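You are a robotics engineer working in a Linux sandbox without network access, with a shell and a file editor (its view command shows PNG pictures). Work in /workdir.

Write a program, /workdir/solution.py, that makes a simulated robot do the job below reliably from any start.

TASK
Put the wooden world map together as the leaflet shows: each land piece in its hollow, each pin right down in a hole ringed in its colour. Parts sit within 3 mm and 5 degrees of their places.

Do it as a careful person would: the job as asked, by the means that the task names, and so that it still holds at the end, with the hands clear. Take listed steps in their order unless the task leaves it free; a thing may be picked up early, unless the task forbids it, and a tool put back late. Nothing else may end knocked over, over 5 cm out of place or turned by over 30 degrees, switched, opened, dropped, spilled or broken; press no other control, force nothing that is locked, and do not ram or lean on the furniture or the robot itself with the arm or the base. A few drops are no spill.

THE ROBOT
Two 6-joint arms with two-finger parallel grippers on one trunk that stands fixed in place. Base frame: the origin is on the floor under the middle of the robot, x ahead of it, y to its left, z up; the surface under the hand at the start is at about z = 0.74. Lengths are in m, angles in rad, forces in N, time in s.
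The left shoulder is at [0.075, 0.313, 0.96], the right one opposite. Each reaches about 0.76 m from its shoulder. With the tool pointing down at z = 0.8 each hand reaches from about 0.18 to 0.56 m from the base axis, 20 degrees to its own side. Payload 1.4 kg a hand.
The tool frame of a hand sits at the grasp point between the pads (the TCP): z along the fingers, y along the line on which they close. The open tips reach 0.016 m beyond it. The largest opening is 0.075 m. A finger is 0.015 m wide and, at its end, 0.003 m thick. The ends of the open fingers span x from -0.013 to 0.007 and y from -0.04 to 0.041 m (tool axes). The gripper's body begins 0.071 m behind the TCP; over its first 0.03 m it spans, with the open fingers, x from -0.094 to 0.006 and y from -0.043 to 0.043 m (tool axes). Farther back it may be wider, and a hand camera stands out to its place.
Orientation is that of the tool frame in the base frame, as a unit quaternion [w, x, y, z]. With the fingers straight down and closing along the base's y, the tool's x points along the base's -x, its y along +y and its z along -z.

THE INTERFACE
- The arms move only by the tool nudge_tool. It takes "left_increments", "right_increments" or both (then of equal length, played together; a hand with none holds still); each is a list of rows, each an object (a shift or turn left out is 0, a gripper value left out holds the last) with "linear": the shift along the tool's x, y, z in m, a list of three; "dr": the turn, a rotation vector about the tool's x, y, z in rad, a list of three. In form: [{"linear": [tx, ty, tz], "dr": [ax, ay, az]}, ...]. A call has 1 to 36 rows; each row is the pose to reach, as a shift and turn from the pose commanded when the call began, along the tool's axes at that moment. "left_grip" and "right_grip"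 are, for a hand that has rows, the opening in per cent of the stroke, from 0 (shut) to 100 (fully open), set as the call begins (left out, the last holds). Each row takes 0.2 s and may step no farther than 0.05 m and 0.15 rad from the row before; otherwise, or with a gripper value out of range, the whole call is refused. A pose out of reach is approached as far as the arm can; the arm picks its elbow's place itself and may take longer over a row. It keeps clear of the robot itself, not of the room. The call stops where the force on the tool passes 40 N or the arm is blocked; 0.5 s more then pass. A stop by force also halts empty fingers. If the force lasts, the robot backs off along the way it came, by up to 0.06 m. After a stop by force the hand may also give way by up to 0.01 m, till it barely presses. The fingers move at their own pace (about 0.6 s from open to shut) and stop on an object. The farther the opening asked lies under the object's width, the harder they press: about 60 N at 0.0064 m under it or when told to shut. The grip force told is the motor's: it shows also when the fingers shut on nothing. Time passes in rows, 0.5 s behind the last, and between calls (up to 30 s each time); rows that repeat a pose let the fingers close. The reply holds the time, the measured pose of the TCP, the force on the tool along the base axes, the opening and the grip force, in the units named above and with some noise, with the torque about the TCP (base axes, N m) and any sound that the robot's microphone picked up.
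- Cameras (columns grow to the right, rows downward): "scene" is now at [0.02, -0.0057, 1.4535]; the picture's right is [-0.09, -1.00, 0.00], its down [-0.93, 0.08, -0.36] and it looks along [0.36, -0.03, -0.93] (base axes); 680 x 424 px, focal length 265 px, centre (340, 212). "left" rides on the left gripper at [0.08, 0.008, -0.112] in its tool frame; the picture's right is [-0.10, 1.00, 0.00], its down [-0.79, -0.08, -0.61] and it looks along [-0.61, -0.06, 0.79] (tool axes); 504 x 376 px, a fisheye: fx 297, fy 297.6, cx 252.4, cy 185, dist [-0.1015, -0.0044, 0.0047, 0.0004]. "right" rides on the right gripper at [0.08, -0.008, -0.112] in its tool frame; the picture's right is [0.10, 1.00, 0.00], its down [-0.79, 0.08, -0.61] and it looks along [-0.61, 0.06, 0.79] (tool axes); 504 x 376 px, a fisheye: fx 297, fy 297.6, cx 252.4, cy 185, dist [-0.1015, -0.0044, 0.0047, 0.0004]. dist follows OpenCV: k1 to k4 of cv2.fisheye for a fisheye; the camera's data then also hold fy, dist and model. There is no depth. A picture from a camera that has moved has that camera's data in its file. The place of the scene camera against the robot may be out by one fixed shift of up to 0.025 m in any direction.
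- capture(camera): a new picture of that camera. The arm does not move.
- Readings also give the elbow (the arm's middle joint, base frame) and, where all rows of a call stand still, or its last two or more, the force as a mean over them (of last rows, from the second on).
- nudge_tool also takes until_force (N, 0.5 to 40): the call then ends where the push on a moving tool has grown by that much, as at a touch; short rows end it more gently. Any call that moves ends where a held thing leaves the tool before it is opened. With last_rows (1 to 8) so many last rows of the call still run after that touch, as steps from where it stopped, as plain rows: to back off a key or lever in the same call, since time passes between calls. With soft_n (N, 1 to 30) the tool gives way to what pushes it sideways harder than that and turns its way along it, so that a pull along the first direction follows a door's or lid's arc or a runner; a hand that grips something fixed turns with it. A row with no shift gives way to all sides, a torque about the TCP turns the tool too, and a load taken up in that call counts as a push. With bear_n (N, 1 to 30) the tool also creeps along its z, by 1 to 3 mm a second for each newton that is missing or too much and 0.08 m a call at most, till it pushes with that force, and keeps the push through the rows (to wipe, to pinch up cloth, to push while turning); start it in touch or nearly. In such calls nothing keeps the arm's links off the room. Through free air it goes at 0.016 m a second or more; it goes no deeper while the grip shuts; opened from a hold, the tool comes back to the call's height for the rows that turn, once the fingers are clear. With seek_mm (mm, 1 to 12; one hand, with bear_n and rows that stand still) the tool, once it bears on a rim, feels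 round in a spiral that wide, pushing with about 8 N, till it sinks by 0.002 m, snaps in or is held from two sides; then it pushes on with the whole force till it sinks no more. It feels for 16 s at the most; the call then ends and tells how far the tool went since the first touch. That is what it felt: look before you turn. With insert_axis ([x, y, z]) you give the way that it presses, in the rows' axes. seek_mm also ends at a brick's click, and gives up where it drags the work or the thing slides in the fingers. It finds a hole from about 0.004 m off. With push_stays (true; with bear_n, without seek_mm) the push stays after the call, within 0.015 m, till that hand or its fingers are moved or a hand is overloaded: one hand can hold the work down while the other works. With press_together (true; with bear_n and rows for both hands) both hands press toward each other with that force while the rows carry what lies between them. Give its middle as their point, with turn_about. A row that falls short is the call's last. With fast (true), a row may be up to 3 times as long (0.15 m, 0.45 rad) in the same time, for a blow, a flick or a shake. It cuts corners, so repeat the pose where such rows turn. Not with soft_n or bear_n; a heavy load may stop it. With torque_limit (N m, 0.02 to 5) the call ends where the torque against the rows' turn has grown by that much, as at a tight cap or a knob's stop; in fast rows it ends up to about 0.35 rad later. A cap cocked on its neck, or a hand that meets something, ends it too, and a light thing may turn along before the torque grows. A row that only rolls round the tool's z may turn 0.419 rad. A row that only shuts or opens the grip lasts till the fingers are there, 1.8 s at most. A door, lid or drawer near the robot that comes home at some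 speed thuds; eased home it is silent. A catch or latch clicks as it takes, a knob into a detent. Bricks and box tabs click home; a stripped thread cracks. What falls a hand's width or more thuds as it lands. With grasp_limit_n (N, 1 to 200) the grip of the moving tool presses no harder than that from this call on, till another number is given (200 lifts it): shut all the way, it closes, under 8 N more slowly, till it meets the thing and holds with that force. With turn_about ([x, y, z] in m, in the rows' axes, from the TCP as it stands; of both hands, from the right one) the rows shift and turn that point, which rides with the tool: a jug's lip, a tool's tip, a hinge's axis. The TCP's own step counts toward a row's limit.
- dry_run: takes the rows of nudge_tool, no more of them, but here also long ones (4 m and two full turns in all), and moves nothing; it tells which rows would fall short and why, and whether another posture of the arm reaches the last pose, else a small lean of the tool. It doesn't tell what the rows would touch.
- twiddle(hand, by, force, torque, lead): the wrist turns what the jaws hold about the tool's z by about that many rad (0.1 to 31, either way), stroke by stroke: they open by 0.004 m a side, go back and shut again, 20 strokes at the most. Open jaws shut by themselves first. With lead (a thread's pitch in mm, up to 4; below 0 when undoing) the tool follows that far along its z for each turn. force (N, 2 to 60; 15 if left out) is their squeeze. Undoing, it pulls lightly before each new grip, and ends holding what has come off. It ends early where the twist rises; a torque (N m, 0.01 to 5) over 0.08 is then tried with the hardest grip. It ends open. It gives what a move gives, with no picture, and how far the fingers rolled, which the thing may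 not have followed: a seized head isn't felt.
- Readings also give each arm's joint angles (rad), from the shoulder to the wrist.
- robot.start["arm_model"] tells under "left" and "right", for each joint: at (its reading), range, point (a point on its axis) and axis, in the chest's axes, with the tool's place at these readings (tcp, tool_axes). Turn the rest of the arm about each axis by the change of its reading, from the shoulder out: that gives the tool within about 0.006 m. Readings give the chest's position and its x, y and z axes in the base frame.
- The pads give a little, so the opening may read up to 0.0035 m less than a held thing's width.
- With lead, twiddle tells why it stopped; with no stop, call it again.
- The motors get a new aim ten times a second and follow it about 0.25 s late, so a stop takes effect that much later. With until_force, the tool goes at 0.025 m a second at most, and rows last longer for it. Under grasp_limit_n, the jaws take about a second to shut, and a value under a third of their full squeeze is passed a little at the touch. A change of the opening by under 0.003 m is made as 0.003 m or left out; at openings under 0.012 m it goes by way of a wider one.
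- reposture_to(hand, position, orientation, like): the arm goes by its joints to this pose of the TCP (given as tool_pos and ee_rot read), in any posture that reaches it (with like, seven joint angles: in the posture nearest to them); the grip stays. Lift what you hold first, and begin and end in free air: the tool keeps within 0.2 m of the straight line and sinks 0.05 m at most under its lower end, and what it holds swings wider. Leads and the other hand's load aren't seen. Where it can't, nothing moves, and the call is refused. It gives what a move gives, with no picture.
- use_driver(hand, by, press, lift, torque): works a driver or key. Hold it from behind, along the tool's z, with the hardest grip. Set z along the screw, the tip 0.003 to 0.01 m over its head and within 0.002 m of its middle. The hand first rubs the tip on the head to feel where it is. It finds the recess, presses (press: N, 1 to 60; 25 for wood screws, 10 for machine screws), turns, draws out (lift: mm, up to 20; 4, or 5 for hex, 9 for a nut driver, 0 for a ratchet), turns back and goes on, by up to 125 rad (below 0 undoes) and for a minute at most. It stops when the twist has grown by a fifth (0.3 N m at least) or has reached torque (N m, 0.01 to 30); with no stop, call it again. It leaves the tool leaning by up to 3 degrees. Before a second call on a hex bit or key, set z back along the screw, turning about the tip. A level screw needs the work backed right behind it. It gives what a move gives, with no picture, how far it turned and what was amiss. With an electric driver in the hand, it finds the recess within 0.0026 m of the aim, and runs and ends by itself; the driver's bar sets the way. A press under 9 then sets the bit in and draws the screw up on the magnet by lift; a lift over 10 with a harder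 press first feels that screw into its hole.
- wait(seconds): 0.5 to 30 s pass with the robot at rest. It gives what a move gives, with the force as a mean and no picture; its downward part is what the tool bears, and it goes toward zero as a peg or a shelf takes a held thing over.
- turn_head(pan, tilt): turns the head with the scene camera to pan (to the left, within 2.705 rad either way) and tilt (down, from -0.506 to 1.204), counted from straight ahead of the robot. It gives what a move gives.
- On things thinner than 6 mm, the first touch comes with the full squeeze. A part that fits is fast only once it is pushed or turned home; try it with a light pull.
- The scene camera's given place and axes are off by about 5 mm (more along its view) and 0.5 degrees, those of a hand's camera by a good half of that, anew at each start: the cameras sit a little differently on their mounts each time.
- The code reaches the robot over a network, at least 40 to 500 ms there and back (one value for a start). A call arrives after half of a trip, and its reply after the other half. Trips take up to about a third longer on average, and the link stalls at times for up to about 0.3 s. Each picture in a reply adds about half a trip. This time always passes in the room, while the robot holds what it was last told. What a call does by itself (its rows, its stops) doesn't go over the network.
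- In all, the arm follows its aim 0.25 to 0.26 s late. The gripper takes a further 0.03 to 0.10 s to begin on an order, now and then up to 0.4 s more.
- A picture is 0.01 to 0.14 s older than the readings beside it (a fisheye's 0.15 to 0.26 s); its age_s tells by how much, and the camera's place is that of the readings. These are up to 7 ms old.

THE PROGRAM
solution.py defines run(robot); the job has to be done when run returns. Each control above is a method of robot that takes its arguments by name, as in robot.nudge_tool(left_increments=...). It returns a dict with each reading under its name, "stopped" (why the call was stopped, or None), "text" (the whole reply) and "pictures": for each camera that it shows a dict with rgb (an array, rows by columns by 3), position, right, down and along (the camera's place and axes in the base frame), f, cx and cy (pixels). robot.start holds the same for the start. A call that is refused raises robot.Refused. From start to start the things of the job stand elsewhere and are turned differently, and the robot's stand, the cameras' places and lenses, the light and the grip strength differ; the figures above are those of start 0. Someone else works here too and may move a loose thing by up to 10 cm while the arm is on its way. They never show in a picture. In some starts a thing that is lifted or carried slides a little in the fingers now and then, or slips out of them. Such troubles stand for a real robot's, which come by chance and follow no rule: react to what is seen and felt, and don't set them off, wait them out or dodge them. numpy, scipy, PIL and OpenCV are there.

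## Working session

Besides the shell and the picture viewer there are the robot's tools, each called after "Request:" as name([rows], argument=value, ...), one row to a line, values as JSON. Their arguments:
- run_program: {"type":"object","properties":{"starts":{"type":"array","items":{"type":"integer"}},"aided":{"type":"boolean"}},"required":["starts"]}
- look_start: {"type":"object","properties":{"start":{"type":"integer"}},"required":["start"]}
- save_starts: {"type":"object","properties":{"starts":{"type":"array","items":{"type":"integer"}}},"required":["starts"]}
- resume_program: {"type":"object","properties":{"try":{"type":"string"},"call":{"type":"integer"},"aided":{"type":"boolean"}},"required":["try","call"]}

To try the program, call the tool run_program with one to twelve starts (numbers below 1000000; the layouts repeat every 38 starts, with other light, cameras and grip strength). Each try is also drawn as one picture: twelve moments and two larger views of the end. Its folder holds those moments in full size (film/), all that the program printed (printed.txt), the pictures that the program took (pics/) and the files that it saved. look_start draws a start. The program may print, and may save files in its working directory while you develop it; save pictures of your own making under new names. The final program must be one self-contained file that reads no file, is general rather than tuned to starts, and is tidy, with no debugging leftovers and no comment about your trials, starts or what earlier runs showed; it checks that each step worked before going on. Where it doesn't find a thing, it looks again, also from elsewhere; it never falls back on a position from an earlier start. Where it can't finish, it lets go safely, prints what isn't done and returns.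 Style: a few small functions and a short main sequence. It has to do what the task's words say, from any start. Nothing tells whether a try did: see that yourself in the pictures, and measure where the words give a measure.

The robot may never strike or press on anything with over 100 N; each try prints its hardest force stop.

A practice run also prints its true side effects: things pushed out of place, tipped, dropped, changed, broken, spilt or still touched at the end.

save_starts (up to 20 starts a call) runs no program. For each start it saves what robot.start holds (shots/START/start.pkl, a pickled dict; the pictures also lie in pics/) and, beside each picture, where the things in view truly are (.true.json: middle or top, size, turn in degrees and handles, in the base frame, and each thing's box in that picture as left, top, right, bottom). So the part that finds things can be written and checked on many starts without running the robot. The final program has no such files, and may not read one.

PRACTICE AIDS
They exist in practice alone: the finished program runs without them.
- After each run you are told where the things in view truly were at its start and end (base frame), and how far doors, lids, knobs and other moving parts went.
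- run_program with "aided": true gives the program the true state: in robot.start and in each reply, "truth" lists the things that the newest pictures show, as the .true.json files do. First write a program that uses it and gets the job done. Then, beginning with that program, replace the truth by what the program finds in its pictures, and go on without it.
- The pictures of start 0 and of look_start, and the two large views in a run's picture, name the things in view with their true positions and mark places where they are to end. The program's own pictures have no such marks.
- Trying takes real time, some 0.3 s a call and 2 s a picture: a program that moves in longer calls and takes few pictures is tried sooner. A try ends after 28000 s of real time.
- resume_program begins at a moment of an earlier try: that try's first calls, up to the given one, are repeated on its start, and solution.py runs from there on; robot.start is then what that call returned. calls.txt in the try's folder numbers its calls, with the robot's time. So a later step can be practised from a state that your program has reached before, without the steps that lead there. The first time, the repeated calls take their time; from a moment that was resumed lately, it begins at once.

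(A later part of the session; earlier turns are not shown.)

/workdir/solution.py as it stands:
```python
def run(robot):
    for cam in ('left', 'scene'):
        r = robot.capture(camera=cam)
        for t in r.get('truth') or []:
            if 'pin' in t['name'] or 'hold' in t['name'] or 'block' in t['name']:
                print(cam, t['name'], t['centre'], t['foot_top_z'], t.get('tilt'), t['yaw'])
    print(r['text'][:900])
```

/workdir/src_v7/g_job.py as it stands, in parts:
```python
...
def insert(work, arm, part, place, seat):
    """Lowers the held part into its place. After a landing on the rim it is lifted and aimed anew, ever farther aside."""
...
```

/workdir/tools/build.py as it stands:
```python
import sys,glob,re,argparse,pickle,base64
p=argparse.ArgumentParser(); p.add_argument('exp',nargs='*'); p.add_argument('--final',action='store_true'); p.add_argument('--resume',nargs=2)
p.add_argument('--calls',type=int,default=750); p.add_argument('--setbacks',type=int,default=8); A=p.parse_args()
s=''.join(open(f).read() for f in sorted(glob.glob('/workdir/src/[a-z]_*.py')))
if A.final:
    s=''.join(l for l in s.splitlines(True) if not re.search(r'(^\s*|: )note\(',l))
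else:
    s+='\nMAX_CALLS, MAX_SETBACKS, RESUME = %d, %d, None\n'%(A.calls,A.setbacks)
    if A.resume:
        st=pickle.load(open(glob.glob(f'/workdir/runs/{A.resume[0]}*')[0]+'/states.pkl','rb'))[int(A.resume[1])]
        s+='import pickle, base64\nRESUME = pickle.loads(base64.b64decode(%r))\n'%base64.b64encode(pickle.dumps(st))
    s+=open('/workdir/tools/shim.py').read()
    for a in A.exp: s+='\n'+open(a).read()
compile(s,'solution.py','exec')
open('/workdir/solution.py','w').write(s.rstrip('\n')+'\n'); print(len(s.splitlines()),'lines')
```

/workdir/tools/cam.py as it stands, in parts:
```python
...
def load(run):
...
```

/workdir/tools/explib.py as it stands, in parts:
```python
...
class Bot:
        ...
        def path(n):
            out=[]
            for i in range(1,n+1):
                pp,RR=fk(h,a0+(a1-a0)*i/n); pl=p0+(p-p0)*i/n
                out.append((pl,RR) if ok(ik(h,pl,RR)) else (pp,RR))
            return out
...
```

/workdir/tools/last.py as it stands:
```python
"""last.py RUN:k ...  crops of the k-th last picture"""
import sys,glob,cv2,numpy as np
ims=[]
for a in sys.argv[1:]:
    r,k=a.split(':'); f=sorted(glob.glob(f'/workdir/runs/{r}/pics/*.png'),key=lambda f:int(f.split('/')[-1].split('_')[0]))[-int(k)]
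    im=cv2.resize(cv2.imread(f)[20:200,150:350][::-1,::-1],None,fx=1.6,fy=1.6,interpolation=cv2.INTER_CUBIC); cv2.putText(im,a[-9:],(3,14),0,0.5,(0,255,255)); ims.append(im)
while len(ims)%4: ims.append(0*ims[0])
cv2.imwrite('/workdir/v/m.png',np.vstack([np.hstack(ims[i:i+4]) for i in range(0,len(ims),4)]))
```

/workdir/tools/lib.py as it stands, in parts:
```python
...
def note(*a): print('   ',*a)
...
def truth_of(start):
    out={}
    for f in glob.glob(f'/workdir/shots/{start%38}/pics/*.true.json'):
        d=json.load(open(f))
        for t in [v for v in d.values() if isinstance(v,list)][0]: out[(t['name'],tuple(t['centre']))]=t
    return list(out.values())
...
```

Request:
resume_program(try="046_start655", call=416, aided=true)

```text
start 655: the program ran to its end; ended at 922 s after 2 calls; force stops 0; side effects: none; picture: runs/048_start655/film.png
truly, at the start (base frame, m): map board middle [0.362, -0.128, 0.749], turned -93.0 degrees; north america piece middle [0.244, 0.255, 0.756], turned -93.0 degrees; south america piece middle [0.333, 0.38, 0.747], turned -101.0 degrees; greenland piece middle [0.405, 0.214, 0.747], turned 130.0 degrees; africa piece middle [0.364, -0.435, 0.756], turned -76.0 degrees; europe piece middle [0.546, -0.539, 0.747], turned -155.0 degrees; asia piece middle [0.229, -0.484, 0.756], turned -92.0 degrees; australia piece middle [0.533, -0.451, 0.747], turned -116.0 degrees; blue map pin middle [0.519, 0.252, 0.761], turned -82.0 degrees; green map pin middle [0.523, 0.216, 0.761], turned -82.0 degrees; red map pin middle [0.528, 0.181, 0.761], turned -82.0 degrees; yellow map pin middle [0.509, 0.148, 0.746], turned 6.0 degrees; blue map pin middle [0.554, 0.257, 0.761], turned -82.0 degrees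; green map pin middle [0.559, 0.221, 0.761], turned -82.0 degrees; red map pin middle [0.564, 0.185, 0.761], turned -82.0 degrees; yellow map pin middle [0.569, 0.15, 0.761], turned -82.0 degrees
truly, at the end (base frame, m): map board middle [0.362, -0.128, 0.749], turned -93.0 degrees; north america piece middle [0.409, 0.009, 0.77], turned -93.0 degrees; south america piece middle [0.315, -0.051, 0.761], turned -93.0 degrees; greenland piece middle [0.448, -0.071, 0.761], turned -93.0 degrees; africa piece middle [0.343, -0.139, 0.77], turned -93.0 degrees; europe piece middle [0.42, -0.153, 0.761], turned -93.0 degrees; asia piece middle [0.398, -0.25, 0.77], turned -93.0 degrees; australia piece middle [0.299, -0.276, 0.761], turned -93.0 degrees; blue map pin middle [0.534, 0.253, 0.761], turned -62.0 degrees; green map pin middle [0.536, 0.218, 0.761], turned -90.0 degrees; red map pin middle [0.537, 0.182, 0.761], turned -61.0 degrees; yellow map pin middle [0.576, 0.24, 0.764], turned -169.0 degrees; blue map pin middle [0.3, -0.276, 0.771], turned -153.0 degrees; green map pin middle [0.383, -0.252, 0.771], turned -133.0 degrees; red map pin middle [0.572, 0.182, 0.761], turned -102.0 degrees; yellow map pin middle [0.379, -0.213, 0.771], turned -123.0 degrees
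left blue map pin [0.534, 0.253, 0.761] [0.746, 0.777] 5 -61.0
left green map pin [0.536, 0.218, 0.761] [0.746, 0.776] 0 -90.0
left red map pin [0.537, 0.182, 0.761] [0.746, 0.776] 0 -61.0
left yellow map pin [0.576, 0.24, 0.764] [0.757, 0.771] 90 -169.0
left blue map pin [0.3, -0.276, 0.771] [0.756, 0.786] 0 -153.0
left green map pin [0.383, -0.252, 0.771] [0.756, 0.786] 0 -133.0
left red map pin [0.573, 0.182, 0.761] [0.746, 0.776] 0 -102.0
left yellow map pin [0.379, -0.213, 0.771] [0.756, 0.786] 0 -123.0
scene blue map pin [0.534, 0.253, 0.761] [0.746, 0.777] 4 -62.0
scene green map pin [0.536, 0.218, 0.761] [0.746, 0.776] 0 -90.0
scene red map pin [0.537, 0.182, 0.761] [0.746, 0.776] 0 -61.0
scene yellow map pin [0.576, 0.24, 0.764] [0.757, 0.771] 90 -169.0
scene blue map pin [0.3, -0.276, 0.771] [0.756, 0.786] 0 -153.0
scene green map pin [0.383, -0.252, 0.771] [0.756, 0.786] 0 -133.0
scene red map pin [0.573, 0.182, 0.761] [0.746, 0.776] 0 -102.0
scene yellow map pin [0.379, -0.213, 0.771] [0.756, 0.786] 0 -123.0
taken
```

Request:
resume_program(try="046_start655", call=414, aided=true)

```text
start 655: the program ran to its end; ended at 919 s after 2 calls; force stops 0; side effects: gr pin yellow1 is still touched; picture: runs/049_start655/film.png
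truly, at the start (base frame, m): map board middle [0.362, -0.128, 0.749], turned -93.0 degrees; north america piece middle [0.244, 0.255, 0.756], turned -93.0 degrees; south america piece middle [0.333, 0.38, 0.747], turned -101.0 degrees; greenland piece middle [0.405, 0.214, 0.747], turned 130.0 degrees; africa piece middle [0.364, -0.435, 0.756], turned -76.0 degrees; europe piece middle [0.546, -0.539, 0.747], turned -155.0 degrees; asia piece middle [0.229, -0.484, 0.756], turned -92.0 degrees; australia piece middle [0.533, -0.451, 0.747], turned -116.0 degrees; blue map pin middle [0.519, 0.252, 0.761], turned -82.0 degrees; green map pin middle [0.523, 0.216, 0.761], turned -82.0 degrees; red map pin middle [0.528, 0.181, 0.761], turned -82.0 degrees; yellow map pin middle [0.509, 0.148, 0.746], turned 6.0 degrees; blue map pin middle [0.554, 0.257, 0.761], turned -82.0 degrees; green map pin middle [0.559, 0.221, 0.761], turned -82.0 degrees; red map pin middle [0.564, 0.185, 0.761], turned -82.0 degrees; yellow map pin middle [0.569, 0.15, 0.761], turned -82.0 degrees
truly, at the end (base frame, m): map board middle [0.362, -0.128, 0.749], turned -93.0 degrees; north america piece middle [0.409, 0.009, 0.77], turned -93.0 degrees; south america piece middle [0.315, -0.051, 0.761], turned -93.0 degrees; greenland piece middle [0.448, -0.071, 0.761], turned -93.0 degrees; africa piece middle [0.343, -0.139, 0.77], turned -93.0 degrees; europe piece middle [0.42, -0.153, 0.761], turned -93.0 degrees; asia piece middle [0.398, -0.25, 0.77], turned -93.0 degrees; australia piece middle [0.299, -0.276, 0.761], turned -93.0 degrees; blue map pin middle [0.517, 0.252, 0.761], turned -80.0 degrees; green map pin middle [0.523, 0.217, 0.761], turned -81.0 degrees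; red map pin middle [0.53, 0.181, 0.761], turned -80.0 degrees; yellow map pin middle [0.553, 0.259, 0.762], turned 22.0 degrees; blue map pin middle [0.3, -0.276, 0.771], turned -153.0 degrees; green map pin middle [0.383, -0.252, 0.771], turned -133.0 degrees; red map pin middle [0.565, 0.188, 0.761], turned -80.0 degrees; yellow map pin middle [0.379, -0.213, 0.771], turned -123.0 degrees
left blue map pin [0.517, 0.252, 0.761] [0.746, 0.776] 0 -80.0
left green map pin [0.523, 0.217, 0.761] [0.746, 0.776] 0 -81.0
left red map pin [0.53, 0.181, 0.761] [0.746, 0.776] 0 -80.0
left yellow map pin [0.553, 0.259, 0.762] [0.747, 0.777] 1 22.0
left blue map pin [0.3, -0.276, 0.771] [0.756, 0.786] 0 -153.0
left green map pin [0.383, -0.252, 0.771] [0.756, 0.786] 0 -133.0
left red map pin [0.565, 0.188, 0.761] [0.746, 0.776] 0 -80.0
left yellow map pin [0.379, -0.213, 0.771] [0.756, 0.786] 0 -123.0
scene blue map pin [0.517, 0.252, 0.761] [0.746, 0.776] 0 -80.0
scene green map pin [0.523, 0.217, 0.761] [0.746, 0.776] 0 -81.0
scene red map pin [0.53, 0.181, 0.761] [0.746, 0.776] 0 -80.0
scene yellow map pin [0.553, 0.259, 0.762] [0.747, 0.777] 1 22.0
scene blue map pin [0.3, -0.276, 0.771] [0.756, 0.786] 0 -153.0
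scene green map pin [0.383, -0.252, 0.771] [0.756, 0.786] 0 -133.0
scene red map pin [0.565, 0.188, 0.761] [0.746, 0.776] 0 -80.0
scene yellow map pin [0.379, -0.213, 0.771] [0.756, 0.786] 0 -123.0
taken
```

Request:
resume_program(try="046_start655", call=415, aided=true)

```text
start 655: the program ran to its end; ended at 920 s after 2 calls; force stops 0; side effects: gr pin yellow1 is still touched; picture: runs/050_start655/film.png
truly, at the start (base frame, m): map board middle [0.362, -0.128, 0.749], turned -93.0 degrees; north america piece middle [0.244, 0.255, 0.756], turned -93.0 degrees; south america piece middle [0.333, 0.38, 0.747], turned -101.0 degrees; greenland piece middle [0.405, 0.214, 0.747], turned 130.0 degrees; africa piece middle [0.364, -0.435, 0.756], turned -76.0 degrees; europe piece middle [0.546, -0.539, 0.747], turned -155.0 degrees; asia piece middle [0.229, -0.484, 0.756], turned -92.0 degrees; australia piece middle [0.533, -0.451, 0.747], turned -116.0 degrees; blue map pin middle [0.519, 0.252, 0.761], turned -82.0 degrees; green map pin middle [0.523, 0.216, 0.761], turned -82.0 degrees; red map pin middle [0.528, 0.181, 0.761], turned -82.0 degrees; yellow map pin middle [0.509, 0.148, 0.746], turned 6.0 degrees; blue map pin middle [0.554, 0.257, 0.761], turned -82.0 degrees; green map pin middle [0.559, 0.221, 0.761], turned -82.0 degrees; red map pin middle [0.564, 0.185, 0.761], turned -82.0 degrees; yellow map pin middle [0.569, 0.15, 0.761], turned -82.0 degrees
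truly, at the end (base frame, m): map board middle [0.362, -0.128, 0.749], turned -93.0 degrees; north america piece middle [0.409, 0.009, 0.77], turned -93.0 degrees; south america piece middle [0.315, -0.051, 0.761], turned -93.0 degrees; greenland piece middle [0.448, -0.071, 0.761], turned -93.0 degrees; africa piece middle [0.343, -0.139, 0.77], turned -93.0 degrees; europe piece middle [0.42, -0.153, 0.761], turned -93.0 degrees; asia piece middle [0.398, -0.25, 0.77], turned -93.0 degrees; australia piece middle [0.299, -0.276, 0.761], turned -93.0 degrees; blue map pin middle [0.517, 0.252, 0.761], turned -81.0 degrees; green map pin middle [0.523, 0.217, 0.761], turned -81.0 degrees; red map pin middle [0.53, 0.181, 0.761], turned -80.0 degrees; yellow map pin middle [0.553, 0.259, 0.762], turned 22.0 degrees; blue map pin middle [0.3, -0.276, 0.771], turned -153.0 degrees; green map pin middle [0.383, -0.252, 0.771], turned -133.0 degrees; red map pin middle [0.565, 0.188, 0.761], turned -80.0 degrees; yellow map pin middle [0.379, -0.213, 0.771], turned -123.0 degrees
left blue map pin [0.517, 0.252, 0.761] [0.746, 0.776] 0 -81.0
left green map pin [0.523, 0.217, 0.761] [0.746, 0.776] 0 -81.0
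left red map pin [0.53, 0.181, 0.761] [0.746, 0.776] 0 -80.0
left yellow map pin [0.553, 0.259, 0.762] [0.747, 0.777] 1 22.0
left blue map pin [0.3, -0.276, 0.771] [0.756, 0.786] 0 -153.0
left green map pin [0.383, -0.252, 0.771] [0.756, 0.786] 0 -133.0
left red map pin [0.565, 0.188, 0.761] [0.746, 0.776] 0 -80.0
left yellow map pin [0.379, -0.213, 0.771] [0.756, 0.786] 0 -123.0
scene blue map pin [0.517, 0.252, 0.761] [0.746, 0.776] 0 -81.0
scene green map pin [0.523, 0.217, 0.761] [0.746, 0.776] 0 -81.0
scene red map pin [0.53, 0.181, 0.761] [0.746, 0.776] 0 -80.0
scene yellow map pin [0.553, 0.259, 0.762] [0.747, 0.777] 1 22.0
scene blue map pin [0.3, -0.276, 0.771] [0.756, 0.786] 0 -153.0
scene green map pin [0.383, -0.252, 0.771] [0.756, 0.786] 0 -133.0
scene red map pin [0.565, 0.188, 0.761] [0.746, 0.776] 0 -80.0
scene yellow map pin [0.379, -0.213, 0.771] [0.756, 0.786] 0 -123.0
taken
```

```bash
cd /workdir && ls runs | tail -4; ls runs/048_start655/pics runs/050_start655/pics; python - <<'E'
import cv2,glob,numpy as np,json
fs=['runs/046_start655/pics/464_left.png']+[sorted(glob.glob(f'runs/{r}_start655/pics/*left.png'))[-1] for r in ('050','048')]
for f in fs: print(f,json.load(open(f[:-4]+'.json'))['position'])
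cv2.imwrite('v/m.png',np.hstack([cv2.imread(f) for f in fs]))
E
```

```text
046_start679
048_start655
049_start655
050_start655
runs/048_start655/pics:
468_left.json
468_left.png
469_scene.json
469_scene.png

runs/050_start655/pics:
468_left.json
468_left.png
469_scene.json
469_scene.png
runs/046_start655/pics/464_left.png [0.5236, 0.3053, 0.917]
runs/050_start655/pics/468_left.png [0.5238, 0.3055, 0.9175]
runs/048_start655/pics/468_left.png [0.5239, 0.3054, 0.9174]
```

View /workdir/v/m.png

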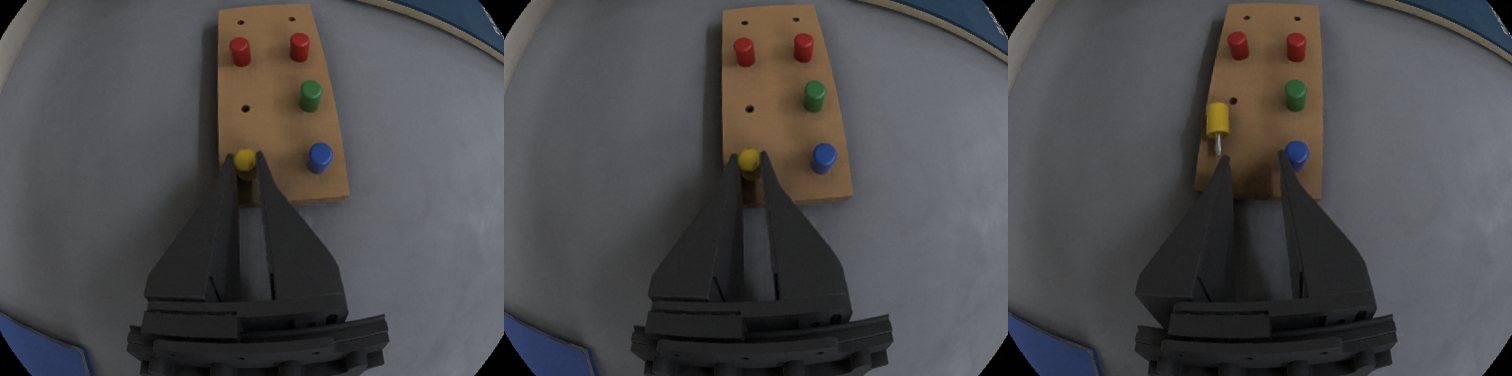

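```bash
cd /workdir && cp -r src src_v13 && python tools/build.py --final && awk 'length>120' solution.py | wc -l && grep -c "note(\|truth" solution.py; cp solution.py final_051.py; python -m pyflakes solution.py 2>&1 | head; python - <<'E'
import sys; sys.path.insert(0,'tools')
from lib import *
for k in range(38):
    T=truth_of(k); pins=[t for t in T if 'map pin' in t['name']]
    ly=[t['name'][:6] for t in pins if t['centre'][2]<0.755]
    b=[t for t in T if t['name']=='map board']
    if ly or len(pins)<8: print(k,len(pins),ly,b and b[0]['yaw'])
E
timeout 500 python tools/t_mock.py 045_start574 2>&1 | tail -3 | cut -c1-200
```

```text
1773 lines
0
0
python3.13: No module named pyflakes
0 4 [] -86.0
7 8 ['yellow'] -94.0
8 8 ['blue m'] -82.0
9 3 ['yellow'] -93.0
17 8 ['blue m', 'yellow'] -89.0
20 8 ['yellow', 'yellow'] -91.0
22 8 ['yellow'] -92.0
24 7 ['blue m'] -85.0
25 7 [] -91.0
26 8 ['blue m'] -89.0
27 7 ['yellow'] -84.0
34 6 [] -91.0
The map is complete.
290 937.2000000000011
```

Request:
run_program(starts=[691,692,693,701,704,706,708,710,711,716,718,720], aided=false)

```text
start 691: the program ran to its end; ended at 1515 s after 612 calls; force stops 0; side effects: none; picture: runs/051_start691/film.png
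truly, at the start (base frame, m): map board middle [0.374, -0.057, 0.749], turned -94.0 degrees; north america piece middle [0.311, 0.27, 0.756], turned -92.0 degrees; south america piece middle [0.435, 0.315, 0.747], turned -82.0 degrees; greenland piece middle [0.46, 0.23, 0.747], turned -18.0 degrees; africa piece middle [0.44, -0.436, 0.756], turned 77.0 degrees; europe piece middle [0.306, -0.572, 0.747], turned 14.0 degrees; asia piece middle [0.259, -0.423, 0.756], turned -101.0 degrees; australia piece middle [0.564, -0.355, 0.747], turned 0.0 degrees; blue map pin middle [0.566, 0.309, 0.761], turned -103.0 degrees; green map pin middle [0.558, 0.274, 0.761], turned -103.0 degrees; red map pin middle [0.55, 0.239, 0.761], turned -103.0 degrees; yellow map pin middle [0.542, 0.204, 0.761], turned -103.0 degrees; blue map pin middle [0.601, 0.301, 0.761], turned -103.0 degrees; green map pin middle [0.593, 0.266, 0.761], turned -103.0 degrees; red map pin middle [0.585, 0.231, 0.761], turned -103.0 degrees; yellow map pin middle [0.627, 0.199, 0.746], turned -94.0 degrees
truly, at the end (base frame, m): map board middle [0.374, -0.057, 0.749], turned -94.0 degrees; north america piece middle [0.423, 0.079, 0.77], turned -94.0 degrees; south america piece middle [0.329, 0.022, 0.761], turned -94.0 degrees; greenland piece middle [0.461, -0.004, 0.761], turned -94.0 degrees; africa piece middle [0.356, -0.068, 0.77], turned -94.0 degrees; europe piece middle [0.431, -0.083, 0.761], turned -94.0 degrees; asia piece middle [0.407, -0.178, 0.77], turned -94.0 degrees; australia piece middle [0.308, -0.203, 0.761], turned -94.0 degrees; blue map pin middle [0.309, -0.204, 0.771], turned -165.0 degrees; green map pin middle [0.392, -0.18, 0.771], turned -155.0 degrees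; red map pin middle [0.432, -0.097, 0.771], turned -127.0 degrees; yellow map pin middle [0.389, -0.141, 0.771], turned -160.0 degrees; blue map pin middle [0.416, 0.05, 0.771], turned -135.0 degrees; green map pin middle [0.342, 0.021, 0.771], turned -145.0 degrees; red map pin middle [0.42, 0.081, 0.771], turned -24.0 degrees; yellow map pin middle [0.33, -0.077, 0.771], turned 3.0 degrees
The map is complete.

start 692: the program ran to its end; ended at 1366 s after 562 calls; force stops 0; side effects: none; picture: runs/051_start692/film.png
truly, at the start (base frame, m): map board middle [0.38, -0.101, 0.749], turned -83.0 degrees; north america piece middle [0.227, 0.218, 0.756], turned -71.0 degrees; south america piece middle [0.355, 0.431, 0.747], turned 122.0 degrees; greenland piece middle [0.364, 0.212, 0.747], turned 115.0 degrees; africa piece middle [0.435, -0.41, 0.756], turned 77.0 degrees; europe piece middle [0.482, -0.523, 0.747], turned -88.0 degrees; asia piece middle [0.298, -0.5, 0.756], turned -81.0 degrees; australia piece middle [0.577, -0.445, 0.747], turned 12.0 degrees; blue map pin middle [0.358, 0.287, 0.746], turned 3.0 degrees; green map pin middle [0.54, 0.242, 0.761], turned -85.0 degrees; red map pin middle [0.543, 0.206, 0.761], turned -85.0 degrees; yellow map pin middle [0.545, 0.17, 0.761], turned -85.0 degrees; blue map pin middle [0.572, 0.281, 0.761], turned -85.0 degrees; green map pin middle [0.575, 0.245, 0.761], turned -85.0 degrees; red map pin middle [0.578, 0.209, 0.761], turned -85.0 degrees; yellow map pin middle [0.581, 0.173, 0.761], turned -85.0 degrees
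truly, at the end (base frame, m): map board middle [0.38, -0.101, 0.749], turned -83.0 degrees; north america piece middle [0.401, 0.041, 0.77], turned -83.0 degrees; south america piece middle [0.32, -0.033, 0.761], turned -83.0 degrees; greenland piece middle [0.455, -0.031, 0.761], turned -83.0 degrees; africa piece middle [0.363, -0.117, 0.77], turned -82.0 degrees; europe piece middle [0.441, -0.116, 0.761], turned -82.0 degrees; asia piece middle [0.436, -0.215, 0.77], turned -83.0 degrees; australia piece middle [0.344, -0.257, 0.761], turned -83.0 degrees; blue map pin middle [0.4, 0.011, 0.771], turned 107.0 degrees; green map pin middle [0.332, -0.032, 0.771], turned -43.0 degrees; red map pin middle [0.398, 0.042, 0.771], turned -23.0 degrees; yellow map pin middle [0.34, -0.131, 0.771], turned -123.0 degrees; blue map pin middle [0.345, -0.258, 0.771], turned -143.0 degrees; yellow map pin middle [0.411, -0.182, 0.771], turned -125.0 degrees
The map is complete.

start 693: the program ran to its end; ended at 1934 s after 706 calls; force stops 0; side effects: none; picture: runs/051_start693/film.png
truly, at the start (base frame, m): map board middle [0.362, -0.128, 0.749], turned -93.0 degrees; north america piece middle [0.244, 0.256, 0.756], turned -93.0 degrees; south america piece middle [0.333, 0.38, 0.747], turned -101.0 degrees; greenland piece middle [0.405, 0.214, 0.747], turned 130.0 degrees; africa piece middle [0.364, -0.435, 0.756], turned -76.0 degrees; europe piece middle [0.546, -0.539, 0.747], turned -155.0 degrees; asia piece middle [0.229, -0.484, 0.756], turned -92.0 degrees; australia piece middle [0.533, -0.451, 0.747], turned -116.0 degrees; blue map pin middle [0.518, 0.252, 0.761], turned -82.0 degrees; green map pin middle [0.523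, 0.216, 0.761], turned -82.0 degrees; red map pin middle [0.528, 0.181, 0.761], turned -82.0 degrees; yellow map pin middle [0.509, 0.148, 0.746], turned 6.0 degrees; blue map pin middle [0.554, 0.257, 0.761], turned -82.0 degrees; green map pin middle [0.559, 0.221, 0.761], turned -82.0 degrees; red map pin middle [0.564, 0.186, 0.761], turned -82.0 degrees; map leaflet middle [0.637, -0.143, 0.873], turned -98.0 degrees
truly, at the end (base frame, m): map board middle [0.362, -0.128, 0.749], turned -93.0 degrees; north america piece middle [0.409, 0.009, 0.77], turned -93.0 degrees; south america piece middle [0.316, -0.05, 0.761], turned -93.0 degrees; greenland piece middle [0.449, -0.071, 0.761], turned -92.0 degrees; africa piece middle [0.344, -0.139, 0.77], turned -93.0 degrees; europe piece middle [0.42, -0.152, 0.761], turned -93.0 degrees; asia piece middle [0.397, -0.249, 0.77], turned -93.0 degrees; australia piece middle [0.299, -0.276, 0.761], turned -93.0 degrees; blue map pin middle [0.403, -0.021, 0.771], turned -151.0 degrees; green map pin middle [0.329, -0.051, 0.771], turned -123.0 degrees; red map pin middle [0.406, 0.011, 0.771], turned -133.0 degrees; yellow map pin middle [0.318, -0.149, 0.771], turned 38.0 degrees; blue map pin middle [0.299, -0.276, 0.771], turned -143.0 degrees; green map pin middle [0.382, -0.252, 0.771], turned -134.0 degrees; yellow map pin middle [0.378, -0.212, 0.771], turned -111.0 degrees
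The map is complete.

start 701: the program ran to its end; ended at 1261 s after 599 calls; force stops 0; side effects: none; picture: runs/051_start701/film.png
truly, at the start (base frame, m): map board middle [0.325, -0.067, 0.749], turned -89.0 degrees; north america piece middle [0.23, 0.274, 0.756], turned -91.0 degrees; south america piece middle [0.405, 0.411, 0.747], turned -38.0 degrees; greenland piece middle [0.336, 0.238, 0.747], turned -49.0 degrees; africa piece middle [0.351, -0.38, 0.756], turned -85.0 degrees; europe piece middle [0.294, -0.529, 0.747], turned -134.0 degrees; asia piece middle [0.187, -0.447, 0.756], turned -97.0 degrees; australia piece middle [0.51, -0.387, 0.747], turned -80.0 degrees; blue map pin middle [0.409, 0.301, 0.746], turned -38.0 degrees; green map pin middle [0.487, 0.277, 0.761], turned -96.0 degrees; red map pin middle [0.484, 0.241, 0.761], turned -96.0 degrees; yellow map pin middle [0.437, 0.202, 0.746], turned 96.0 degrees; blue map pin middle [0.527, 0.309, 0.761], turned -96.0 degrees; green map pin middle [0.523, 0.273, 0.761], turned -96.0 degrees; red map pin middle [0.519, 0.238, 0.761], turned -96.0 degrees; yellow map pin middle [0.516, 0.202, 0.761], turned -96.0 degrees
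truly, at the end (base frame, m): map board middle [0.325, -0.067, 0.749], turned -89.0 degrees; north america piece middle [0.362, 0.072, 0.77], turned -89.0 degrees; south america piece middle [0.272, 0.007, 0.761], turned -89.0 degrees; greenland piece middle [0.407, -0.004, 0.761], turned -89.0 degrees; africa piece middle [0.307, -0.08, 0.77], turned -88.0 degrees; europe piece middle [0.384, -0.087, 0.761], turned -88.0 degrees; asia piece middle [0.368, -0.186, 0.77], turned -89.0 degrees; australia piece middle [0.272, -0.218, 0.761], turned -89.0 degrees; blue map pin middle [0.358, 0.042, 0.771], turned -49.0 degrees; green map pin middle [0.353, -0.19, 0.771], turned -149.0 degrees; red map pin middle [0.385, -0.101, 0.771], turned -28.0 degrees; yellow map pin middle [0.282, -0.092, 0.771], turned 178.0 degrees; blue map pin middle [0.273, -0.218, 0.771], turned -171.0 degrees; green map pin middle [0.285, 0.008, 0.771], turned -163.0 degrees; red map pin middle [0.359, 0.074, 0.771], turned -130.0 degrees; yellow map pin middle [0.347, -0.151, 0.771], turned -139.0 degrees
The map is complete.

start 704: the program ran to its end; ended at 1434 s after 691 calls; force stops 0; side effects: none; picture: runs/051_start704/film.png
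truly, at the start (base frame, m): map board middle [0.396, 0.017, 0.749], turned -91.0 degrees; north america piece middle [0.223, 0.339, 0.756], turned -86.0 degrees; south america piece middle [0.34, 0.5, 0.747], turned -22.0 degrees; greenland piece middle [0.327, 0.336, 0.747], turned -83.0 degrees; africa piece middle [0.502, -0.275, 0.756], turned -78.0 degrees; europe piece middle [0.526, -0.447, 0.747], turned 111.0 degrees; asia piece middle [0.294, -0.371, 0.756], turned -89.0 degrees; australia piece middle [0.643, -0.367, 0.747], turned -100.0 degrees; blue map pin middle [0.564, 0.346, 0.761], turned -84.0 degrees; green map pin middle [0.567, 0.31, 0.761], turned -84.0 degrees; red map pin middle [0.571, 0.274, 0.761], turned -84.0 degrees; yellow map pin middle [0.429, 0.311, 0.746], turned -148.0 degrees; blue map pin middle [0.6, 0.349, 0.761], turned -84.0 degrees; green map pin middle [0.603, 0.313, 0.761], turned -84.0 degrees; red map pin middle [0.607, 0.278, 0.761], turned -84.0 degrees; yellow map pin middle [0.412, 0.375, 0.746], turned -18.0 degrees
truly, at the end (base frame, m): map board middle [0.397, 0.017, 0.749], turned -91.0 degrees; north america piece middle [0.438, 0.154, 0.77], turned -91.0 degrees; south america piece middle [0.347, 0.092, 0.761], turned -91.0 degrees; greenland piece middle [0.48, 0.075, 0.761], turned -90.0 degrees; africa piece middle [0.377, 0.004, 0.77], turned -91.0 degrees; europe piece middle [0.454, -0.006, 0.761], turned -91.0 degrees; asia piece middle [0.436, -0.103, 0.77], turned -91.0 degrees; australia piece middle [0.338, -0.132, 0.761], turned -90.0 degrees; blue map pin middle [0.433, 0.125, 0.771], turned -38.0 degrees; green map pin middle [0.36, 0.092, 0.771], turned -90.0 degrees; red map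 pin middle [0.434, 0.156, 0.771], turned -170.0 degrees; yellow map pin middle [0.416, -0.067, 0.771], turned -16.0 degrees; blue map pin middle [0.339, -0.133, 0.771], turned -149.0 degrees; green map pin middle [0.421, -0.106, 0.771], turned -140.0 degrees; red map pin middle [0.455, -0.02, 0.771], turned -121.0 degrees; yellow map pin middle [0.352, -0.007, 0.771], turned -37.0 degrees
The map is complete.

start 706: the program ran to its end; ended at 1208 s after 583 calls; force stops 0; side effects: none; picture: runs/051_start706/film.png
truly, at the start (base frame, m): map board middle [0.311, -0.039, 0.749], turned -92.0 degrees; north america piece middle [0.226, 0.319, 0.756], turned -99.0 degrees; south america piece middle [0.293, 0.461, 0.747], turned 78.0 degrees; greenland piece middle [0.362, 0.283, 0.747], turned 159.0 degrees; africa piece middle [0.375, -0.361, 0.756], turned -81.0 degrees; europe piece middle [0.494, -0.54, 0.747], turned 105.0 degrees; asia piece middle [0.23, -0.451, 0.756], turned -88.0 degrees; australia piece middle [0.581, -0.34, 0.747], turned -102.0 degrees; blue map pin middle [0.465, 0.347, 0.761], turned -100.0 degrees; green map pin middle [0.459, 0.312, 0.761], turned -100.0 degrees; red map pin middle [0.453, 0.276, 0.761], turned -100.0 degrees; yellow map pin middle [0.407, 0.261, 0.746], turned -32.0 degrees; blue map pin middle [0.5, 0.341, 0.761], turned -100.0 degrees; green map pin middle [0.495, 0.306, 0.761], turned -100.0 degrees; red map pin middle [0.489, 0.27, 0.761], turned -100.0 degrees; yellow map pin middle [0.483, 0.235, 0.761], turned -100.0 degrees
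truly, at the end (base frame, m): map board middle [0.312, -0.039, 0.749], turned -92.0 degrees; north america piece middle [0.356, 0.097, 0.77], turned -92.0 degrees; south america piece middle [0.263, 0.038, 0.761], turned -92.0 degrees; greenland piece middle [0.397, 0.017, 0.761], turned -92.0 degrees; africa piece middle [0.293, -0.052, 0.77], turned -92.0 degrees; europe piece middle [0.369, -0.064, 0.761], turned -92.0 degrees; asia piece middle [0.347, -0.16, 0.77], turned -92.0 degrees; australia piece middle [0.25, -0.188, 0.761], turned -92.0 degrees; blue map pin middle [0.35, 0.067, 0.771], turned -142.0 degrees; green map pin middle [0.276, 0.038, 0.771], turned -152.0 degrees; red map pin middle [0.353, 0.099, 0.771], turned -132.0 degrees; yellow map pin middle [0.267, -0.062, 0.771], turned -83.0 degrees; blue map pin middle [0.25, -0.188, 0.771], turned 178.0 degrees; green map pin middle [0.332, -0.163, 0.771], turned -162.0 degrees; yellow map pin middle [0.328, -0.124, 0.771], turned 108.0 degrees
The map is complete.

start 708: the program ran to its end; ended at 1252 s after 579 calls; force stops 0; side effects: none; picture: runs/051_start708/film.png
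truly, at the start (base frame, m): map board middle [0.428, 0.043, 0.749], turned -85.0 degrees; north america piece middle [0.298, 0.351, 0.756], turned -70.0 degrees; south america piece middle [0.557, 0.54, 0.747], turned -115.0 degrees; greenland piece middle [0.445, 0.32, 0.747], turned -152.0 degrees; africa piece middle [0.553, -0.269, 0.756], turned -78.0 degrees; europe piece middle [0.529, -0.376, 0.747], turned -179.0 degrees; asia piece middle [0.369, -0.366, 0.756], turned -97.0 degrees; australia piece middle [0.635, -0.059, 0.747], turned -30.0 degrees; blue map pin middle [0.443, 0.377, 0.746], turned 174.0 degrees; green map pin middle [0.561, 0.354, 0.761], turned -88.0 degrees; red map pin middle [0.562, 0.318, 0.761], turned -88.0 degrees; yellow map pin middle [0.564, 0.282, 0.761], turned -88.0 degrees; blue map pin middle [0.596, 0.391, 0.761], turned -88.0 degrees; green map pin middle [0.597, 0.355, 0.761], turned -88.0 degrees; red map pin middle [0.598, 0.319, 0.761], turned -88.0 degrees; yellow map pin middle [0.599, 0.283, 0.761], turned -88.0 degrees
truly, at the end (base frame, m): map board middle [0.428, 0.043, 0.749], turned -85.0 degrees; north america piece middle [0.458, 0.185, 0.77], turned -85.0 degrees; south america piece middle [0.373, 0.115, 0.761], turned -86.0 degrees; greenland piece middle [0.507, 0.11, 0.761], turned -85.0 degrees; africa piece middle [0.411, 0.03, 0.77], turned -85.0 degrees; europe piece middle [0.488, 0.026, 0.761], turned -85.0 degrees; asia piece middle [0.478, -0.072, 0.77], turned -86.0 degrees; australia piece middle [0.384, -0.11, 0.761], turned -85.0 degrees; blue map pin middle [0.455, 0.154, 0.771], turned 155.0 degrees; green map pin middle [0.385, 0.116, 0.771], turned -36.0 degrees; red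 map pin middle [0.454, 0.186, 0.771], turned -15.0 degrees; yellow map pin middle [0.387, 0.017, 0.771], turned -36.0 degrees; blue map pin middle [0.385, -0.111, 0.771], turned -147.0 degrees; green map pin middle [0.463, -0.076, 0.771], turned -137.0 degrees; red map pin middle [0.491, 0.012, 0.771], turned -126.0 degrees; yellow map pin middle [0.455, -0.038, 0.771], turned -126.0 degrees
The map is complete.

start 710: the program ran to its end; ended at 1443 s after 609 calls; force stops 0; side effects: none; picture: runs/051_start710/film.png
truly, at the start (base frame, m): map board middle [0.312, -0.169, 0.749], turned -89.0 degrees; north america piece middle [0.204, 0.166, 0.756], turned -83.0 degrees; south america piece middle [0.225, 0.302, 0.747], turned 68.0 degrees; greenland piece middle [0.429, 0.116, 0.747], turned -82.0 degrees; africa piece middle [0.389, -0.469, 0.756], turned -90.0 degrees; europe piece middle [0.402, -0.616, 0.747], turned -35.0 degrees; asia piece middle [0.221, -0.523, 0.756], turned -96.0 degrees; australia piece middle [0.511, -0.443, 0.747], turned 175.0 degrees; blue map pin middle [0.393, 0.183, 0.746], turned 57.0 degrees; green map pin middle [0.5, 0.205, 0.761], turned -75.0 degrees; red map pin middle [0.51, 0.171, 0.761], turned -75.0 degrees; yellow map pin middle [0.519, 0.136, 0.761], turned -75.0 degrees; blue map pin middle [0.526, 0.25, 0.761], turned -75.0 degrees; green map pin middle [0.535, 0.215, 0.761], turned -75.0 degrees; red map pin middle [0.545, 0.18, 0.761], turned -75.0 degrees; yellow map pin middle [0.554, 0.145, 0.761], turned -75.0 degrees
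truly, at the end (base frame, m): map board middle [0.312, -0.169, 0.749], turned -89.0 degrees; north america piece middle [0.349, -0.031, 0.77], turned -89.0 degrees; south america piece middle [0.26, -0.095, 0.761], turned -89.0 degrees; greenland piece middle [0.395, -0.108, 0.761], turned -89.0 degrees; africa piece middle [0.293, -0.183, 0.77], turned -89.0 degrees; europe piece middle [0.37, -0.191, 0.761], turned -90.0 degrees; asia piece middle [0.355, -0.289, 0.77], turned -89.0 degrees; australia piece middle [0.258, -0.321, 0.761], turned -89.0 degrees; blue map pin middle [0.345, -0.061, 0.771], turned 124.0 degrees; green map pin middle [0.273, -0.095, 0.771], turned -156.0 degrees; red map pin middle [0.346, -0.029, 0.771], turned -59.0 degrees; yellow map pin middle [0.268, -0.194, 0.771], turned -121.0 degrees; blue map pin middle [0.259, -0.321, 0.771], turned -152.0 degrees; green map pin middle [0.34, -0.292, 0.771], turned -118.0 degrees; red map pin middle [0.371, -0.205, 0.771], turned -119.0 degrees; yellow map pin middle [0.334, -0.254, 0.771], turned -119.0 degrees
The map is complete.

start 711: the program ran to its end; ended at 1949 s after 795 calls; force stops 0; side effects: none; picture: runs/051_start711/film.png
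truly, at the start (base frame, m): map board middle [0.363, -0.16, 0.749], turned -84.0 degrees; north america piece middle [0.239, 0.196, 0.756], turned -81.0 degrees; south america piece middle [0.267, 0.332, 0.747], turned 103.0 degrees; greenland piece middle [0.378, 0.19, 0.747], turned -77.0 degrees; africa piece middle [0.437, -0.468, 0.756], turned -114.0 degrees; europe piece middle [0.517, -0.667, 0.747], turned 43.0 degrees; asia piece middle [0.29, -0.522, 0.756], turned -90.0 degrees; australia piece middle [0.55, -0.43, 0.747], turned -72.0 degrees; blue map pin middle [0.462, 0.252, 0.761], turned -85.0 degrees; green map pin middle [0.465, 0.216, 0.761], turned -85.0 degrees; red map pin middle [0.468, 0.18, 0.761], turned -85.0 degrees; yellow map pin middle [0.525, 0.059, 0.746], turned -42.0 degrees; blue map pin middle [0.498, 0.255, 0.761], turned -85.0 degrees; green map pin middle [0.501, 0.219, 0.761], turned -85.0 degrees; red map pin middle [0.504, 0.183, 0.761], turned -85.0 degrees; yellow map pin middle [0.614, 0.183, 0.746], turned 173.0 degrees
truly, at the end (base frame, m): map board middle [0.363, -0.16, 0.749], turned -84.0 degrees; north america piece middle [0.389, -0.017, 0.77], turned -84.0 degrees; south america piece middle [0.305, -0.089, 0.761], turned -84.0 degrees; greenland piece middle [0.44, -0.091, 0.761], turned -84.0 degrees; africa piece middle [0.346, -0.174, 0.77], turned -85.0 degrees; europe piece middle [0.423, -0.175, 0.761], turned -84.0 degrees; asia piece middle [0.416, -0.274, 0.77], turned -84.0 degrees; australia piece middle [0.322, -0.314, 0.761], turned -84.0 degrees; blue map pin middle [0.387, -0.048, 0.771], turned -64.0 degrees; green map pin middle [0.318, -0.088, 0.771], turned -86.0 degrees; red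 map pin middle [0.385, -0.016, 0.771], turned -115.0 degrees; yellow map pin middle [0.392, -0.241, 0.771], turned 60.0 degrees; blue map pin middle [0.323, -0.315, 0.771], turned -92.0 degrees; green map pin middle [0.402, -0.279, 0.771], turned -135.0 degrees; yellow map pin middle [0.322, -0.187, 0.771], turned 1.0 degrees
The map is complete.

start 716: the program ran to its end; ended at 1204 s after 574 calls; force stops 0; side effects: none; picture: runs/051_start716/film.png
truly, at the start (base frame, m): map board middle [0.363, -0.188, 0.749], turned -94.0 degrees; north america piece middle [0.291, 0.158, 0.756], turned 88.0 degrees; south america piece middle [0.414, 0.307, 0.747], turned -86.0 degrees; greenland piece middle [0.426, 0.096, 0.747], turned -97.0 degrees; africa piece middle [0.465, -0.538, 0.756], turned -76.0 degrees; europe piece middle [0.362, -0.656, 0.747], turned 81.0 degrees; asia piece middle [0.246, -0.523, 0.756], turned -92.0 degrees; australia piece middle [0.531, -0.413, 0.747], turned -17.0 degrees; blue map pin middle [0.515, 0.202, 0.761], turned -92.0 degrees; green map pin middle [0.513, 0.166, 0.761], turned -92.0 degrees; red map pin middle [0.512, 0.13, 0.761], turned -92.0 degrees; yellow map pin middle [0.511, 0.094, 0.761], turned -92.0 degrees; blue map pin middle [0.551, 0.2, 0.761], turned -92.0 degrees; green map pin middle [0.549, 0.164, 0.761], turned -92.0 degrees; red map pin middle [0.548, 0.128, 0.761], turned -92.0 degrees; yellow map pin middle [0.546, 0.092, 0.761], turned -92.0 degrees
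truly, at the end (base frame, m): map board middle [0.363, -0.188, 0.749], turned -94.0 degrees; north america piece middle [0.412, -0.052, 0.77], turned -94.0 degrees; south america piece middle [0.318, -0.109, 0.761], turned -94.0 degrees; greenland piece middle [0.45, -0.133, 0.761], turned -94.0 degrees; africa piece middle [0.343, -0.199, 0.77], turned -94.0 degrees; europe piece middle [0.42, -0.214, 0.761], turned -94.0 degrees; asia piece middle [0.396, -0.31, 0.77], turned -94.0 degrees; australia piece middle [0.297, -0.335, 0.761], turned -94.0 degrees; blue map pin middle [0.405, -0.081, 0.771], turned -125.0 degrees; green map pin middle [0.331, -0.11, 0.771], turned 66.0 degrees; red map pin middle [0.409, -0.05, 0.771], turned 57.0 degrees; yellow map pin middle [0.317, -0.208, 0.771], turned -134.0 degrees; blue map pin middle [0.298, -0.335, 0.771], turned -153.0 degrees; green map pin middle [0.381, -0.312, 0.771], turned -95.0 degrees; red map pin middle [0.42, -0.229, 0.771], turned -124.0 degrees; yellow map pin middle [0.378, -0.273, 0.771], turned -122.0 degrees
The map is complete.

start 718: the program ran to its end; ended at 1441 s after 619 calls; force stops 0; side effects: none; picture: runs/051_start718/film.png
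truly, at the start (base frame, m): map board middle [0.44, -0.128, 0.749], turned -91.0 degrees; north america piece middle [0.356, 0.211, 0.756], turned -88.0 degrees; south america piece middle [0.484, 0.325, 0.747], turned -3.0 degrees; greenland piece middle [0.49, 0.222, 0.747], turned 103.0 degrees; africa piece middle [0.422, -0.429, 0.756], turned -84.0 degrees; europe piece middle [0.39, -0.592, 0.747], turned 177.0 degrees; asia piece middle [0.274, -0.516, 0.756], turned -93.0 degrees; australia piece middle [0.486, -0.547, 0.747], turned -167.0 degrees; blue map pin middle [0.593, 0.246, 0.761], turned -96.0 degrees; green map pin middle [0.589, 0.21, 0.761], turned -96.0 degrees; red map pin middle [0.585, 0.174, 0.761], turned -96.0 degrees; yellow map pin middle [0.581, 0.138, 0.761], turned -96.0 degrees; blue map pin middle [0.629, 0.242, 0.761], turned -96.0 degrees; green map pin middle [0.625, 0.206, 0.761], turned -96.0 degrees; red map pin middle [0.621, 0.17, 0.761], turned -96.0 degrees; yellow map pin middle [0.691, 0.173, 0.746], turned -89.0 degrees
truly, at the end (base frame, m): map board middle [0.44, -0.128, 0.749], turned -91.0 degrees; north america piece middle [0.482, 0.01, 0.77], turned -92.0 degrees; south america piece middle [0.392, -0.052, 0.761], turned -91.0 degrees; greenland piece middle [0.525, -0.07, 0.761], turned -91.0 degrees; africa piece middle [0.422, -0.141, 0.77], turned -92.0 degrees; europe piece middle [0.498, -0.152, 0.761], turned -91.0 degrees; asia piece middle [0.477, -0.249, 0.77], turned -91.0 degrees; australia piece middle [0.38, -0.278, 0.761], turned -92.0 degrees; blue map pin middle [0.381, -0.279, 0.771], turned -152.0 degrees; green map pin middle [0.463, -0.252, 0.771], turned -142.0 degrees; red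 map pin middle [0.499, -0.166, 0.771], turned -129.0 degrees; yellow map pin middle [0.458, -0.213, 0.771], turned -131.0 degrees; blue map pin middle [0.477, -0.02, 0.771], turned -131.0 degrees; green map pin middle [0.404, -0.053, 0.771], turned -122.0 degrees; red map pin middle [0.479, 0.012, 0.771], turned -112.0 degrees; yellow map pin middle [0.396, -0.151, 0.771], turned -34.0 degrees
The map is complete.

start 720: the program ran to its end; ended at 1333 s after 576 calls; force stops 0; side effects: none; picture: runs/051_start720/film.png
truly, at the start (base frame, m): map board middle [0.415, 0.018, 0.749], turned -94.0 degrees; north america piece middle [0.294, 0.384, 0.756], turned -83.0 degrees; south america piece middle [0.286, 0.544, 0.747], turned -94.0 degrees; greenland piece middle [0.416, 0.333, 0.747], turned -1.0 degrees; africa piece middle [0.447, -0.294, 0.756], turned -71.0 degrees; europe piece middle [0.577, -0.337, 0.747], turned -97.0 degrees; asia piece middle [0.308, -0.369, 0.756], turned -94.0 degrees; australia piece middle [0.747, -0.194, 0.747], turned 63.0 degrees; blue map pin middle [0.487, 0.42, 0.761], turned -88.0 degrees; green map pin middle [0.489, 0.384, 0.761], turned -88.0 degrees; red map pin middle [0.49, 0.348, 0.761], turned -88.0 degrees; yellow map pin middle [0.491, 0.312, 0.761], turned -88.0 degrees; blue map pin middle [0.523, 0.421, 0.761], turned -88.0 degrees; green map pin middle [0.525, 0.385, 0.761], turned -88.0 degrees; red map pin middle [0.526, 0.349, 0.761], turned -88.0 degrees; yellow map pin middle [0.527, 0.313, 0.761], turned -88.0 degrees
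truly, at the end (base frame, m): map board middle [0.416, 0.018, 0.749], turned -94.0 degrees; north america piece middle [0.465, 0.153, 0.77], turned -94.0 degrees; south america piece middle [0.37, 0.096, 0.761], turned -94.0 degrees; greenland piece middle [0.503, 0.072, 0.761], turned -94.0 degrees; africa piece middle [0.397, 0.006, 0.77], turned -94.0 degrees; europe piece middle [0.472, -0.008, 0.761], turned -94.0 degrees; asia piece middle [0.449, -0.104, 0.77], turned -94.0 degrees; australia piece middle [0.349, -0.128, 0.761], turned -94.0 degrees; blue map pin middle [0.35, -0.129, 0.771], turned 95.0 degrees; green map pin middle [0.383, 0.095, 0.771], turned -134.0 degrees; red map pin middle [0.462, 0.155, 0.771], turned -114.0 degrees; yellow map pin middle [0.371, -0.003, 0.771], turned -134.0 degrees; blue map pin middle [0.458, 0.124, 0.771], turned -174.0 degrees; green map pin middle [0.434, -0.106, 0.771], turned -145.0 degrees; red map pin middle [0.472, -0.023, 0.771], turned -124.0 degrees; yellow map pin middle [0.43, -0.066, 0.771], turned -134.0 degrees
The map is complete.
```

```bash
cd /workdir; python tools/last.py 051_start692:1 051_start692:3 051_start693:3 051_start706:3 051_start711:3 051_start720:3 051_start693:2 051_start711:2; cp v/m.png v/m1.png; for s in 691 692 693 701 704 706 708 710 711 716 718 720; do echo $s pics $(ls runs/051_start$s/pics/*.png | wc -l) scene $(ls runs/051_start$s/pics/ | grep scene.png | cut -d_ -f1 | sort -n | tr '\n' ' '); done
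```

```text
691 pics 188 scene 000 006 058 065
692 pics 171 scene 000 005 055 062
693 pics 206 scene 000 006 057 064 639
701 pics 190 scene 000 006 057 064 070 246 253
704 pics 214 scene 000 005 057 064 070
706 pics 179 scene 000 006 057 064
708 pics 186 scene 000 005 053 060
710 pics 180 scene 000 006 056 063
711 pics 241 scene 000 006 057 064 071
716 pics 180 scene 000 005 055
718 pics 187 scene 000 005 057 064 074
720 pics 181 scene 000 006 056 063
```

View /workdir/v/m1.png

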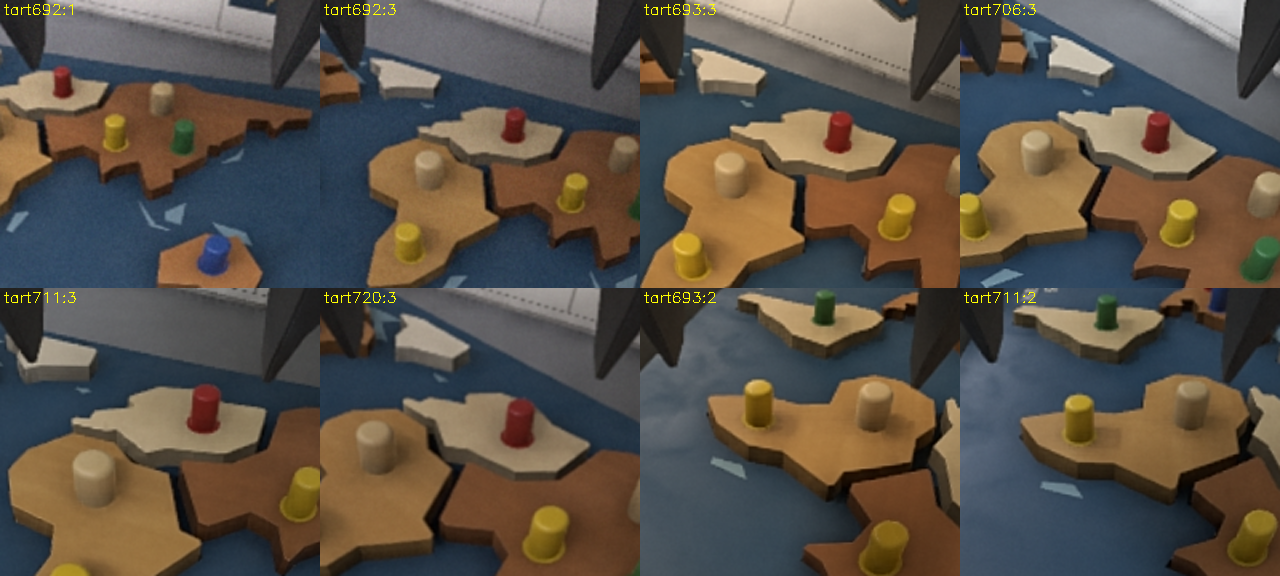

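Request:
save_starts(starts=[691,692,693,701,704,706,708,710,711,716,718,720])

```text
shots/691: start.pkl, pics/000_scene.true.json, pics/000_right.true.json, pics/000_left.true.json
shots/692: start.pkl, pics/000_scene.true.json, pics/000_right.true.json, pics/000_left.true.json
shots/693: start.pkl, pics/000_scene.true.json, pics/000_right.true.json, pics/000_left.true.json
shots/701: start.pkl, pics/000_scene.true.json, pics/000_right.true.json, pics/000_left.true.json
shots/704: start.pkl, pics/000_scene.true.json, pics/000_right.true.json, pics/000_left.true.json
shots/706: start.pkl, pics/000_scene.true.json, pics/000_right.true.json, pics/000_left.true.json
shots/708: start.pkl, pics/000_scene.true.json, pics/000_right.true.json, pics/000_left.true.json
shots/710: start.pkl, pics/000_scene.true.json, pics/000_right.true.json, pics/000_left.true.json
shots/711: start.pkl, pics/000_scene.true.json, pics/000_right.true.json, pics/000_left.true.json
shots/716: start.pkl, pics/000_scene.true.json, pics/000_right.true.json, pics/000_left.true.json
shots/718: start.pkl, pics/000_scene.true.json, pics/000_right.true.json, pics/000_left.true.json
shots/720: start.pkl, pics/000_scene.true.json, pics/000_right.true.json, pics/000_left.true.json
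```

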